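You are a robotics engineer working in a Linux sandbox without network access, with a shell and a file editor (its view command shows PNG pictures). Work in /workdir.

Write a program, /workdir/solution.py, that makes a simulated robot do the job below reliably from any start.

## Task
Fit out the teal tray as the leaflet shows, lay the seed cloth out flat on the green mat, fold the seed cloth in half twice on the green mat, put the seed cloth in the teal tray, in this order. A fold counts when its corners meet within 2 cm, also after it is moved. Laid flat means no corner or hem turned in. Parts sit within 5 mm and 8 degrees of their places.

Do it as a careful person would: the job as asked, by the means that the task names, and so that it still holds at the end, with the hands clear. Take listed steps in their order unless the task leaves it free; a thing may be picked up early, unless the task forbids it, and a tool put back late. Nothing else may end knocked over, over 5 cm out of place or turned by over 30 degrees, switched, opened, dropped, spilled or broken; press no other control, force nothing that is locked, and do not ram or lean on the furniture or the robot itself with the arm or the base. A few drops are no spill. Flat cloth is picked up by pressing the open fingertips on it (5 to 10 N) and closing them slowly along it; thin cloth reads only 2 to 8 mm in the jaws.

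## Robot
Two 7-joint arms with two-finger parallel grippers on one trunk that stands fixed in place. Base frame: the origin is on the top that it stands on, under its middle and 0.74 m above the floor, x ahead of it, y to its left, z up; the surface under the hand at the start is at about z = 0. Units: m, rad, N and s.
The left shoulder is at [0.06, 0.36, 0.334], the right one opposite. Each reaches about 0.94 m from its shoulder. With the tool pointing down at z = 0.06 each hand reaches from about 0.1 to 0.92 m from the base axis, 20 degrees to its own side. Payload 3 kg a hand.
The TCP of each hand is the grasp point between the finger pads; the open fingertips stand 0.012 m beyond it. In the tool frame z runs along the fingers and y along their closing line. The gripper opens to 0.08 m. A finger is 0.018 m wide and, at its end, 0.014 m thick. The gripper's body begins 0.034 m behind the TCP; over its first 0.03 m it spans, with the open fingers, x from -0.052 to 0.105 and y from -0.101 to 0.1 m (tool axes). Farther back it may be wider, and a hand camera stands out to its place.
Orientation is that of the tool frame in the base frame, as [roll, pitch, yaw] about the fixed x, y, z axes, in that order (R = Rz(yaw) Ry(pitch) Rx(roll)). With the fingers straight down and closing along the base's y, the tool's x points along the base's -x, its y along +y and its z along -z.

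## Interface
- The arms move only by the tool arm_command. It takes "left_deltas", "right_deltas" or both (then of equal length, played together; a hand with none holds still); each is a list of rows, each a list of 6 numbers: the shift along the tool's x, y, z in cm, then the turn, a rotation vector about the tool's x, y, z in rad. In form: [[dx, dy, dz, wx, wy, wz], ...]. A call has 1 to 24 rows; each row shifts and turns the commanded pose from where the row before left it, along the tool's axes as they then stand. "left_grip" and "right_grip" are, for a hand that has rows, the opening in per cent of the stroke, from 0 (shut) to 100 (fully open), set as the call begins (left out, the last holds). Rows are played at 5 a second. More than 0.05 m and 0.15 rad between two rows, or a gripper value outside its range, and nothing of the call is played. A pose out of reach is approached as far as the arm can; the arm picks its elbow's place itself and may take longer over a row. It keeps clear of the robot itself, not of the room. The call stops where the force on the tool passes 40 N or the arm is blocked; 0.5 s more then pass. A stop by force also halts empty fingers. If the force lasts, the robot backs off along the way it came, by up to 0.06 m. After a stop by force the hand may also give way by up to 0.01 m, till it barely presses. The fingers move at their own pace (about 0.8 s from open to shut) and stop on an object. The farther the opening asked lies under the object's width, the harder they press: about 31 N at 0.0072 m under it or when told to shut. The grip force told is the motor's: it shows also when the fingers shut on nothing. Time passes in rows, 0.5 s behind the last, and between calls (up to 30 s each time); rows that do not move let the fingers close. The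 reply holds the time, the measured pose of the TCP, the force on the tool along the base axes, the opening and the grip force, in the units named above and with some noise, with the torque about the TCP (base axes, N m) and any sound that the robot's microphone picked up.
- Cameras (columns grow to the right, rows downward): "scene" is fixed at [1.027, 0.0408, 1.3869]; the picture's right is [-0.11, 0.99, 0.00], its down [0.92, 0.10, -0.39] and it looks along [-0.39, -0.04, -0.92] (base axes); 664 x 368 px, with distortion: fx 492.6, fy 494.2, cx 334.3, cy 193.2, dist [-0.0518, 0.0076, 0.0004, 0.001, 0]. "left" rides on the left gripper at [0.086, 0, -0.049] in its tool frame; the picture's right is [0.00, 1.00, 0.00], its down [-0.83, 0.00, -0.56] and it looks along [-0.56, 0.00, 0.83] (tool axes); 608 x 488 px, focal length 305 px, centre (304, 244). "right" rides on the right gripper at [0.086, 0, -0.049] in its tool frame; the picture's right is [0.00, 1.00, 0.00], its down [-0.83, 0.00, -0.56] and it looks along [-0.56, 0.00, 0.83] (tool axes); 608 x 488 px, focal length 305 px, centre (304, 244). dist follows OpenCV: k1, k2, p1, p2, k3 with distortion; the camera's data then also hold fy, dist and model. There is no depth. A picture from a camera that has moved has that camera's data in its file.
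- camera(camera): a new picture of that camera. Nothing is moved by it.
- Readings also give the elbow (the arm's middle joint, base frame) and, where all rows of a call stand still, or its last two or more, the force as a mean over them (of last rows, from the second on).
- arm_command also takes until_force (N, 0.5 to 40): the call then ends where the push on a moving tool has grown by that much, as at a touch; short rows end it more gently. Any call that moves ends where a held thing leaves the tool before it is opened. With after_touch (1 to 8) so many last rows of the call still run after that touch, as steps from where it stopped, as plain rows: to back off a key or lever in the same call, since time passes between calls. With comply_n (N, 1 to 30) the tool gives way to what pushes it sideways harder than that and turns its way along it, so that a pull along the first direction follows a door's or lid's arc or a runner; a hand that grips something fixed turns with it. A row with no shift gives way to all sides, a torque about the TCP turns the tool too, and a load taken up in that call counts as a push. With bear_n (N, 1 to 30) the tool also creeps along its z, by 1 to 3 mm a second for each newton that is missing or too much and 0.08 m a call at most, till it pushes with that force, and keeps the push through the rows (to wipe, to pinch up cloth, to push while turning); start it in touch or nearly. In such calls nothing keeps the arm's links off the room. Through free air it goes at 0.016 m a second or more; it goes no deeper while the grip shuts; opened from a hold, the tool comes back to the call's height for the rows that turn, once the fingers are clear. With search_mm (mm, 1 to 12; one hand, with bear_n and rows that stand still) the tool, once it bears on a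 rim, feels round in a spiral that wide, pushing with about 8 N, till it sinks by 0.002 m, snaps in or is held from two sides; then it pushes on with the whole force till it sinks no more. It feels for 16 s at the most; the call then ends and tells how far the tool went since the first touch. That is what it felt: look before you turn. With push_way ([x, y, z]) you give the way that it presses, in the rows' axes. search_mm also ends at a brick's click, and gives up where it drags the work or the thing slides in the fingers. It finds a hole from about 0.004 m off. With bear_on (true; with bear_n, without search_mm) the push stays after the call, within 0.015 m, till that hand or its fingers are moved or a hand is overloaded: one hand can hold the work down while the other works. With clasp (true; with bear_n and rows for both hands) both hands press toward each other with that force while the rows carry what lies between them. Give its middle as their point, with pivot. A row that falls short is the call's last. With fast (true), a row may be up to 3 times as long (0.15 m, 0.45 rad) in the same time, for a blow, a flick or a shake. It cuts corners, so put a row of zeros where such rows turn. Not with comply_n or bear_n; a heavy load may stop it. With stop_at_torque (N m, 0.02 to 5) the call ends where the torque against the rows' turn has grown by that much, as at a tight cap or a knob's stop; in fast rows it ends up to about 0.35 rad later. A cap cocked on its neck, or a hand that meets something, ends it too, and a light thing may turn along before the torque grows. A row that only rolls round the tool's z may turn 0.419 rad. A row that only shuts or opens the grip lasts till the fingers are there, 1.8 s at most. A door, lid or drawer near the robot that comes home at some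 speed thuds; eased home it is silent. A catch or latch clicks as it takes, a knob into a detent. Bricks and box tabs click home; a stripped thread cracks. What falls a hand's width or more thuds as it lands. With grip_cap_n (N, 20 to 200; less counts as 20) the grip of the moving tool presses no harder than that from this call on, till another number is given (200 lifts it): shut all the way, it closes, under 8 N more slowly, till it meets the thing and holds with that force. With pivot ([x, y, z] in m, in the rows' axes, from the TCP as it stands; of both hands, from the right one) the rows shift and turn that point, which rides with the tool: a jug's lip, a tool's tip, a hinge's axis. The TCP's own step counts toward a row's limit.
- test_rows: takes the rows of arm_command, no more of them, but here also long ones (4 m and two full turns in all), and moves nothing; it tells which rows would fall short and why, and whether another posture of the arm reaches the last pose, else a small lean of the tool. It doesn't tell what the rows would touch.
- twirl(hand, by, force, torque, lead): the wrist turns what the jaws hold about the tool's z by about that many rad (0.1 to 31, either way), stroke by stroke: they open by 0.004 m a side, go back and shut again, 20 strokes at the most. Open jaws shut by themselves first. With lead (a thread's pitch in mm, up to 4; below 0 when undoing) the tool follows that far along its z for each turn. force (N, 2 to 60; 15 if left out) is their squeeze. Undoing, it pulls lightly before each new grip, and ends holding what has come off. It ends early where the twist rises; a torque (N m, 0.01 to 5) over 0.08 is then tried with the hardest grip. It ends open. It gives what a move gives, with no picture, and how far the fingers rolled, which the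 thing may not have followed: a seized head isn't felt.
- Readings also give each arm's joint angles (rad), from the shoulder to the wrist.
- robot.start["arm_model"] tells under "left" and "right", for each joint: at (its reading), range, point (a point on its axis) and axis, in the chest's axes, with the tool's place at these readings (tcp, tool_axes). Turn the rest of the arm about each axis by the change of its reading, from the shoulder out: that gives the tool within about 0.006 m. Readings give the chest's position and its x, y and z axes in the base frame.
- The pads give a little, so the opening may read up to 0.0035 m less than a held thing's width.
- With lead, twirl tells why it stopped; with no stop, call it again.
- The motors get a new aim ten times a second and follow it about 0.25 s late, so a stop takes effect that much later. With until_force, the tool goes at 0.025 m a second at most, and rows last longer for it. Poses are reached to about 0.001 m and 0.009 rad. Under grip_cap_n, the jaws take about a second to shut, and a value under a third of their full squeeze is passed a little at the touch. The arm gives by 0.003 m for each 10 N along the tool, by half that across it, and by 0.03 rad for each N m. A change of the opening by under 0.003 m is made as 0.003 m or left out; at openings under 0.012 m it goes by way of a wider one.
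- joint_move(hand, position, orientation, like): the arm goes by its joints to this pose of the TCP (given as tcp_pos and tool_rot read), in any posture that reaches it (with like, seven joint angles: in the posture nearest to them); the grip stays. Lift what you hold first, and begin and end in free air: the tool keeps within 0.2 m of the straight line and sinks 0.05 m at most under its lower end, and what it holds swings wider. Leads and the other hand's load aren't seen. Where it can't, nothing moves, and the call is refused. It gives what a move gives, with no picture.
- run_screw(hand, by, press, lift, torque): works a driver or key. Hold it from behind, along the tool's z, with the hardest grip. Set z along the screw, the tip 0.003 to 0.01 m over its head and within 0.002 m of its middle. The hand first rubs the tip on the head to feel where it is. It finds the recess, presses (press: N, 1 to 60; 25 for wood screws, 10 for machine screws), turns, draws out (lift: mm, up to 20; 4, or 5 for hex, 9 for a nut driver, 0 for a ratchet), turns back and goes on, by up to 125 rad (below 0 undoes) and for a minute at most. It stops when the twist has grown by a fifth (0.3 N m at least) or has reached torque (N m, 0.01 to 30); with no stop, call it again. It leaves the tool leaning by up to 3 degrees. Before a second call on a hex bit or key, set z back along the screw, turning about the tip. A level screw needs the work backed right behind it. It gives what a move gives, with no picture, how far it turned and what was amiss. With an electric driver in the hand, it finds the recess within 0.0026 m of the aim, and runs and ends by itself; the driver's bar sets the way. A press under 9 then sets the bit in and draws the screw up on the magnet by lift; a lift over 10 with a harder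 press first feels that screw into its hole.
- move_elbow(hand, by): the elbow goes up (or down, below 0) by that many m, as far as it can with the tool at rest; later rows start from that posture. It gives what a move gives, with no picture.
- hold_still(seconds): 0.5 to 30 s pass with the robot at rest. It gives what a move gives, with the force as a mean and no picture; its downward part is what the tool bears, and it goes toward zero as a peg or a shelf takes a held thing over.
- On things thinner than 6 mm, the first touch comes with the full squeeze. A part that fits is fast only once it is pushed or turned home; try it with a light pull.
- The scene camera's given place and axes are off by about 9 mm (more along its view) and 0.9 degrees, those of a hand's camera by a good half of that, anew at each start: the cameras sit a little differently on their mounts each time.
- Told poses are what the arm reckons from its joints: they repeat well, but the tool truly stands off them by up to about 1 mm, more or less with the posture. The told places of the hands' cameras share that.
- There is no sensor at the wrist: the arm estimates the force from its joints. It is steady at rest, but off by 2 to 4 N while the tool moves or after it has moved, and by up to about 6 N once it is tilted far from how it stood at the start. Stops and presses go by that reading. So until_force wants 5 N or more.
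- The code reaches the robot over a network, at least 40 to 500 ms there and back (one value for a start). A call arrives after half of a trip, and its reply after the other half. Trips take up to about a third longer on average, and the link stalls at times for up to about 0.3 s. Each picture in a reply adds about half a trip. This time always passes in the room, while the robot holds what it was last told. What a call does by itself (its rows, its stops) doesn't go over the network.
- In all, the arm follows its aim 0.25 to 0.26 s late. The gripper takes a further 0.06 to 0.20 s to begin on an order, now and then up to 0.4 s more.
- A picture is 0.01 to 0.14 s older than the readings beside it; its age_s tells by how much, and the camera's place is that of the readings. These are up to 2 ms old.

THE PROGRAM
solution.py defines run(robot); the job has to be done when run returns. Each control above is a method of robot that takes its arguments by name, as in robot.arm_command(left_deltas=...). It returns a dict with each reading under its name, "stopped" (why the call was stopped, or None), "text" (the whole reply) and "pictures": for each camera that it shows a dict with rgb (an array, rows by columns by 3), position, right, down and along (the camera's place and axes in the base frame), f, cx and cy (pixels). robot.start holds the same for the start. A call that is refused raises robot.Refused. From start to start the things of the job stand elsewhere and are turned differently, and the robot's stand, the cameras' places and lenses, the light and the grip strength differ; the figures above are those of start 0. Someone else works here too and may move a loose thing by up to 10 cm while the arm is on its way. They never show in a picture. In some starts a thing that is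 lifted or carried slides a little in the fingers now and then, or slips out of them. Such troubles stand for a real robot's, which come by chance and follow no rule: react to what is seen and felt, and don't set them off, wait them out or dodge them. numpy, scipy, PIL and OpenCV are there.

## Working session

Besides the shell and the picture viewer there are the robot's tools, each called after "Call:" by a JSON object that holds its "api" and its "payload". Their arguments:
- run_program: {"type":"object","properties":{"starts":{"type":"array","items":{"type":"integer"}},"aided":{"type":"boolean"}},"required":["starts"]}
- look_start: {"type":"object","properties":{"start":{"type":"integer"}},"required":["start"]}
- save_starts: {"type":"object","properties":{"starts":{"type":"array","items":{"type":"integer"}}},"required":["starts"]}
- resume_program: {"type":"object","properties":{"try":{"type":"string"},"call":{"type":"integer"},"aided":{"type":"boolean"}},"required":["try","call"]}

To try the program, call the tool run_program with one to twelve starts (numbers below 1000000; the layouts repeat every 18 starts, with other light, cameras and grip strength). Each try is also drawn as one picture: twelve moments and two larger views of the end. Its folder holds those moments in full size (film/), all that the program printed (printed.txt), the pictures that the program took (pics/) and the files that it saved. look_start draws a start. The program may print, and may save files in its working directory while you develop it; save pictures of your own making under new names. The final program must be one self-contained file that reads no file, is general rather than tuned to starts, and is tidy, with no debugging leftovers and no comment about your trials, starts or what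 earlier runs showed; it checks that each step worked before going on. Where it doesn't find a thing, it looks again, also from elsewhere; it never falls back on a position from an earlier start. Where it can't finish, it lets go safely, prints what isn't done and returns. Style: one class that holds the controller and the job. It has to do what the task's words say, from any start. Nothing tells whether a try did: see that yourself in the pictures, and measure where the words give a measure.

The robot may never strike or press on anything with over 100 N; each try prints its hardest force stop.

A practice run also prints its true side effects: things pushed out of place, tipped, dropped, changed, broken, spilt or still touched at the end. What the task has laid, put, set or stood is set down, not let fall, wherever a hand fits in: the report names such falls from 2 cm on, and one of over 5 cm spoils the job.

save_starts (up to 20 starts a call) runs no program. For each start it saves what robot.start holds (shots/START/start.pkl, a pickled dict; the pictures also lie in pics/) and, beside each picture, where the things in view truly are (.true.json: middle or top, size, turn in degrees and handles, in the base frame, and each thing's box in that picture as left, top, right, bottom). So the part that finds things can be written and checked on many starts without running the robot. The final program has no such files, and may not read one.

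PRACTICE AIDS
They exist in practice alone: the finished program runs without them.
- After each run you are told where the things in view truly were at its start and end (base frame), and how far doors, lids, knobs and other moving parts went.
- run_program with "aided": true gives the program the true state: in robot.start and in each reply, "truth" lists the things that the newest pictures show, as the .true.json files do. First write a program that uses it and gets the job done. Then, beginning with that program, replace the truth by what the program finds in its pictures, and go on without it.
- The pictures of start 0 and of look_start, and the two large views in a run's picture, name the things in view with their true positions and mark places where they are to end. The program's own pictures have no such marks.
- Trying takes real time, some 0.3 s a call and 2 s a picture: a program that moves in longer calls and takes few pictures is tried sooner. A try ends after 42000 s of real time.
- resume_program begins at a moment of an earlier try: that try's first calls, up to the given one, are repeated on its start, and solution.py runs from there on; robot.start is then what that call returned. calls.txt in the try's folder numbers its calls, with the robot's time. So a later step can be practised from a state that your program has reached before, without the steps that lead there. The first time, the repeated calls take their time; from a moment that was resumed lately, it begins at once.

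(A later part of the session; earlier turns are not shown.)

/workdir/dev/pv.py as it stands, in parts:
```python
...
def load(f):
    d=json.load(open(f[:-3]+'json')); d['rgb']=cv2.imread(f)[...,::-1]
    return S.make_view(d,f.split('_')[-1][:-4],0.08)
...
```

```bash
cd /workdir && python3 - <<'P'
import glob,json,cv2,numpy as np
num=lambda f:int(f.split('/')[-1].split('_')[0])
ims=[]
for s,last,sel in ((132,440,lambda p,f:p[2]<0.24),(134,200,lambda p,f:p[2]>0.33),(143,150,lambda p,f:p[2]>0.33)):
    al=sorted([f for f in glob.glob(f'runs/163_start{s}/pics/*.json') if 'scene' not in f and 0<num(f)<last],key=num)[6:]
    for f in al:
        p=json.load(open(f))['position']
        if sel(p,f):
            i=cv2.resize(cv2.imread(f[:-4]+'png'),(228,183),interpolation=cv2.INTER_AREA)
            cv2.putText(i,'%d/%s'%(s,f.split('/')[-1][:-5]),(2,12),0,0.45,(0,0,255),1); ims.append(i)
ims+=[np.zeros_like(ims[0])]*(-len(ims)%8)
cv2.imwrite('v/l132.png',np.vstack([np.hstack(ims[k:k+8]) for k in range(0,len(ims),8)]))
P
grep -n "see_cloth\|watch_pose\|self.look(" src/f_parts.py; sed -n '/def bring_lath/,/def fit_laths/p' src/f_parts.py
```

```text
16:            views += [self.look(hand) for hand in HANDS]
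50:            view = self.look(hand)
61:        tray, share = fit_tray([self.look(hand)], self.tray)
154:        view = self.look(hand)
262:        view = seen_from_hand(self.look(hand), self.measured(hand))
351:        place, share = fit_label(self.look(hand), label, [0.006, 0.006, FIXED, 0.05, FIXED, FIXED], 0.034)
380:            view = self.look(hand)
424:        view = self.look(hand)
    def bring_lath(self, loose):
        """Bring the handiest of some loose laths into a slot, by way of the mat if need be.

        Where the fingers find no room beside any of them, one is only pushed free.
        """
        if len(self.misses) > 1 and self.push_lath([lath for lath in loose if beyond_box(np.array(self.misses), lath, LATH)[-1] < 0.04]):
            return
        direct = [(grip.worth, lath, grip) for lath in loose for grip in self.seating_grips(lath)[:1]]
        if not direct:
            options = [(grip.worth - 2 * np.linalg.norm(lath[:2] - self.mat[:2]) - np.linalg.norm(lath[:2] - shoulder(hand)), hand, lath, grip)
                       for lath in loose for hand in HANDS for grip in self.lath_grips(hand, lath, np.arange(-0.09, 0.091, 0.015))[:1]]
            if all(grip.bite < 0.0015 for *_, grip in options) and self.push_lath(loose):
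                return
            if not options:
                raise Trouble("no loose lath can be reached")
            _, hand, lath, grip = max(options, key=lambda option: option[0])
            lath = self.lay_lath(hand, self.take_lath(hand, lath, grip))
            if not self.clear_slots(self.laths):
                return
            direct = [(0.0, lath, self.seating_grips(lath)[0])]
        _, lath, grip = max(direct, key=lambda option: option[0])
        held = self.take_lath("left", lath, grip)
        slots = self.clear_slots(self.laths)
        if slots and self.width("left") > 0.019:
            self.seat_lath(held, slots[0])
        else:
            self.lay_lath("left", held)

    def fit_laths(self):
```

View /workdir/v/l132.png

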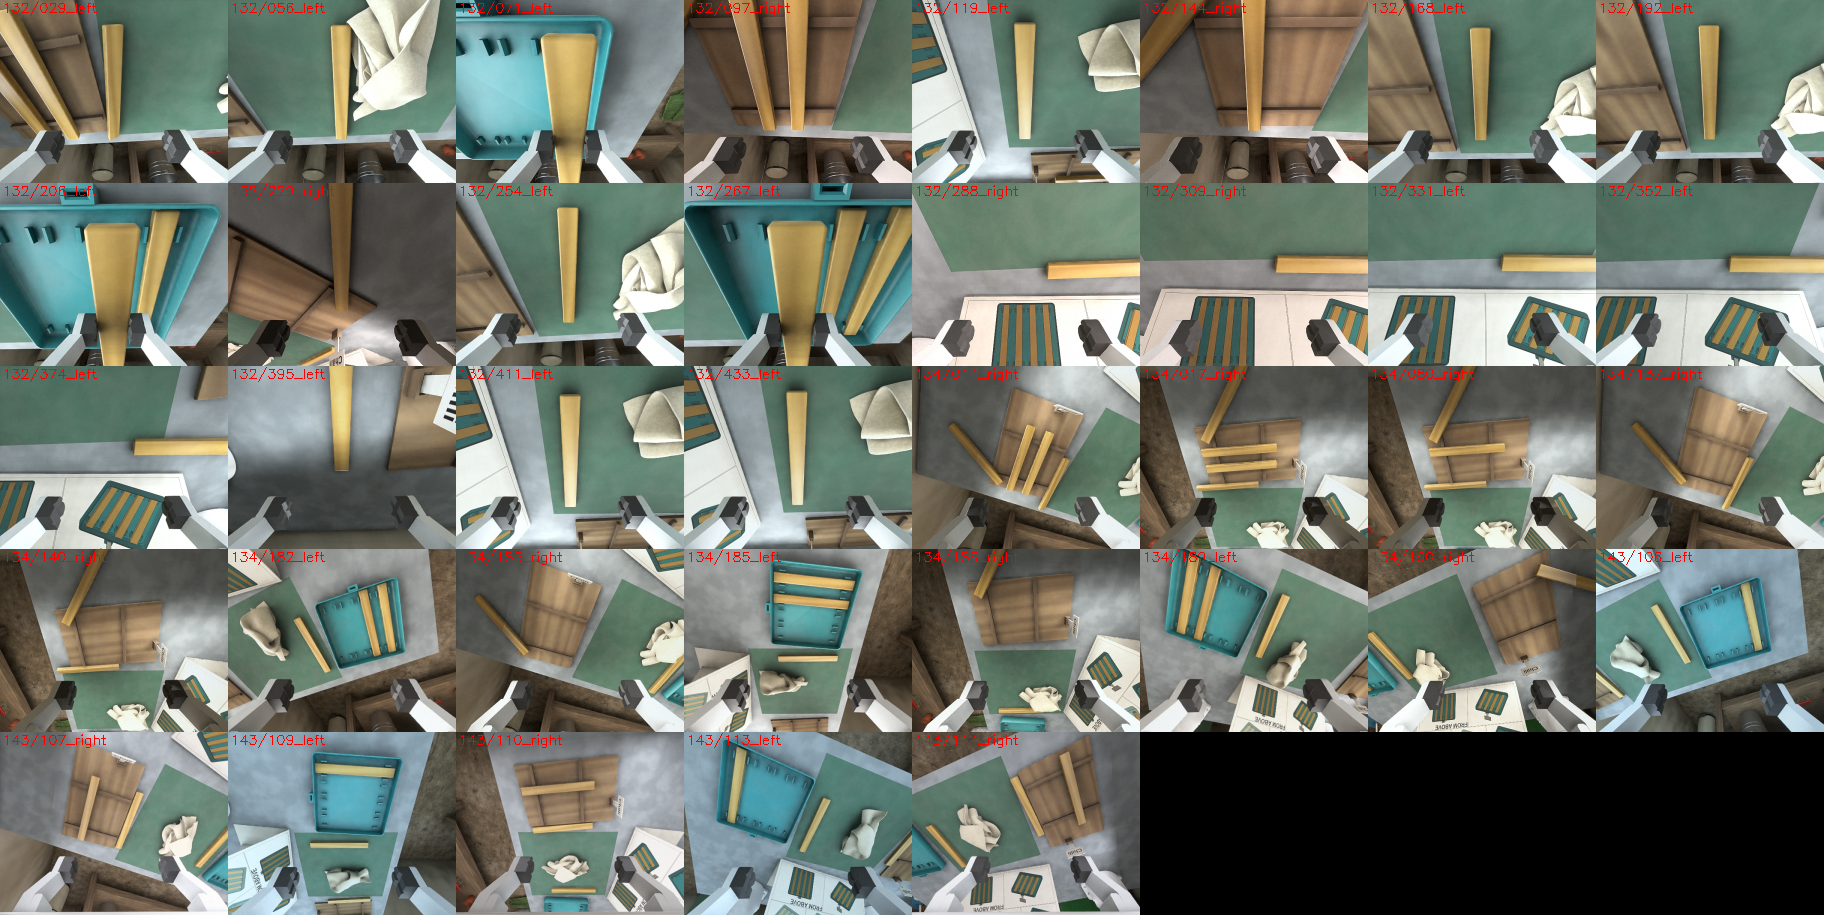

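View /workdir/runs/163_start132/film.png

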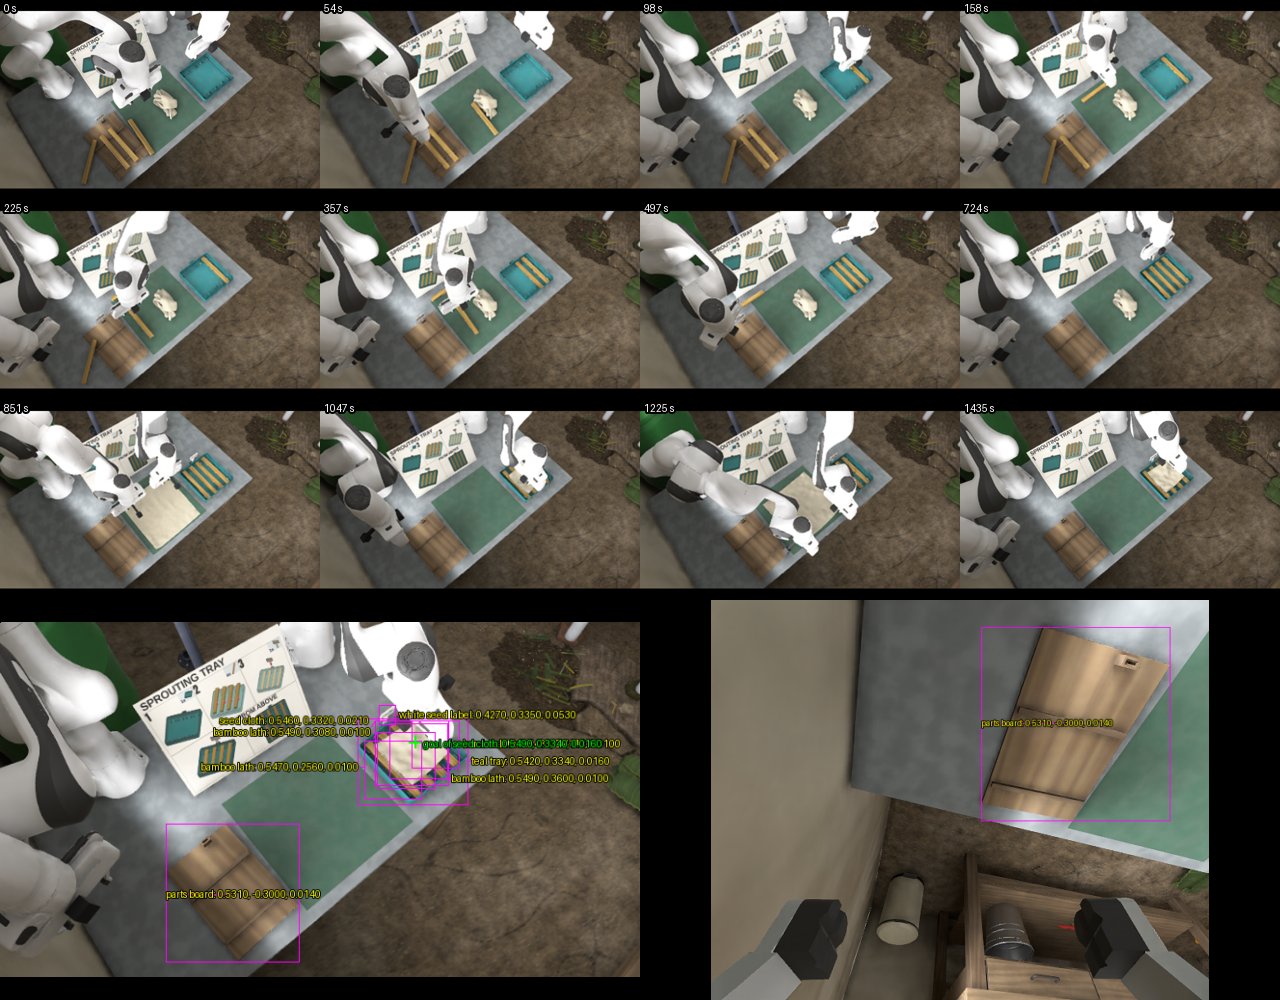

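```bash
cd /workdir && cmp solution.py dev/old/final_163.py && echo same && python3 -m py_compile solution.py && wc -l solution.py && grep -nE "open\(|imwrite|imread|pickle|\.save\(|truth|np\.load" solution.py; grep -nE "^class |^def " solution.py; ls -d runs/163_* | wc -l; for d in runs/163_*; do echo "$d: $(tail -n 1 $d/printed.txt)"; done
```

```text
same
2093 solution.py
709:def is_open(shape):
1793:            if not stroked and is_open(shape) and shape.area > 0.94:
1802:            if in_vain or not flaws or not is_open(shape) or lies_flat(shape):
83:def unit(v):
88:def wrap(angle, period=2 * np.pi):
92:def ramp(values, low, high):
96:def heading(v):
100:def way(angle):
104:def cross(a, b):
108:def at(xy, z):
113:def turned(yaw, pitch=0.0, roll=0.0):
117:def pose(xy, z, yaw, pitch=0.0, roll=0.0):
125:def leaning(xy, z, yaw, lean):
130:def tool_axes(p):
134:def raised(p, by):
138:def backed(p, by):
143:def shifted(p, by):
147:def left_of(v):
151:def beside(place, offset, z):
156:def bringing(held, goal):
163:def camera_pose(xy, z, yaw, pitch=0.0, roll=0.0):
170:def in_steps(paths, step):
181:def outline(corners, spacing, inset=0.0):
193:def rectangle(centre, yaw, length, width, z=0.0):
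200:def make_view(picture, hand, opening):
213:def remounted(view, offset):
219:def seen_from_hand(view, p):
225:def project(view, points):
230:def sample(image, pixels, fill=0.0):
236:def chroma(rgb, blur=1.0):
242:def mat_mask(rgb):
247:def finger_mask(view):
256:def table_grid(low, high, pitch):
262:def contour_of(mask, grid):
271:def area_of(polygon):
275:def find_edges(view, image, points, tangents, outward, reach, least):
297:def fit_edges(model, params, guess, slack, images, reach, least):
314:def hide_fingers(view, image):
320:def locate_mat(views):
331:def calibrate(views, mat):
365:def tealness(view):
370:def yellowness(view):
375:def brownness(view):
380:def whiteness(view):
385:def mean_map(views, images, grid, z):
391:def covered(cells, yaw, size, pitch):
395:def find_box(maps, grid, size, degrees, rim_weight=0.0):
411:def box_edges(eye, size, inset=0.003, middle=(0.0, 0.0, 0.0), tops_only=False):
423:def fit_thing(edges_from, views, images, guess, slack, reaches, least):
437:def fit_tray(views, guess):
442:def fit_lath(views, images, guess, slack, reaches=(10, 5, 3, 2), size=LATH):
446:def label_edges(eye, sunk):
455:def fit_label(view, guess, slack, sunk):
459:def fit_fallen_label(views, images, guess, slack):
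465:def locate_tray(views, grid):
474:def locate_pocket(view, tray):
485:def locate_held_label(view, held):
492:def locate_board(views, grid):
501:def locate_laths(views, grid, allowed, seats):
525:def edge_ways(level, least):
531:def locate_fallen_label(views, grid):
558:def lath_ends(lath):
562:def gaps_beside(lath, boxes):
568:def slot_of(lath, tray):
578:def pale_mask(rgb, bright):
584:def locate_leaflet(views, mat):
604:def cloth_outline(views, mat, leaflet):
629:def outline_in_tray(view, tray):
638:def evened(edge):
649:def inner_angles(edge, span):
654:def cloth_tips(edge):
669:def hem_between(edge, a, b):
677:def four_corners(edge):
683:def hem_crossings(edge):
695:def shape_of(edge):
709:def is_open(shape):
713:def lies_flat(shape, slack=0.01):
718:def curl_of(views, mat, leaflet):
724:def is_folded(edge, folds):
731:def bluntness(edge):
738:def flaws_of(shape):
754:def end_of(corners, direction):
760:def hem_of(corners, facing):
767:def skew_of(edge):
773:def encloses(edge, point):
777:def chord(edge, point, direction):
782:def pair_worth(edge, a, b, held):
810:def hand_points(p):
817:def finger_points(p, opening):
823:def beyond_box(points, place, size):
828:def shoulder(hand):
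832:def arm_of(hand, p):
837:def in_reach(hand, p, margin=0.3):
844:def label_hand(*places):
850:def gap_between(left, right):
869:def tilt(side, yaw, thickness, opening):
874:def closing(opening):
879:def hem_grip(hem, inward, yaw):
885:def plain_grip(point, yaw, edge=None, pitch=0.0, opening=HEM_OPENING):
892:def stroke_to(hem, outward, yaw):
901:class Trouble(Exception):
905:class SproutingTrayJob:
2092:def run(robot):
12
runs/163_start132: 
runs/163_start133: 
runs/163_start134: 
runs/163_start135: 
runs/163_start136: 
runs/163_start137: 
runs/163_start138: 
runs/163_start139: 
runs/163_start140: 
runs/163_start141: 
runs/163_start142: 
runs/163_start143: 
```

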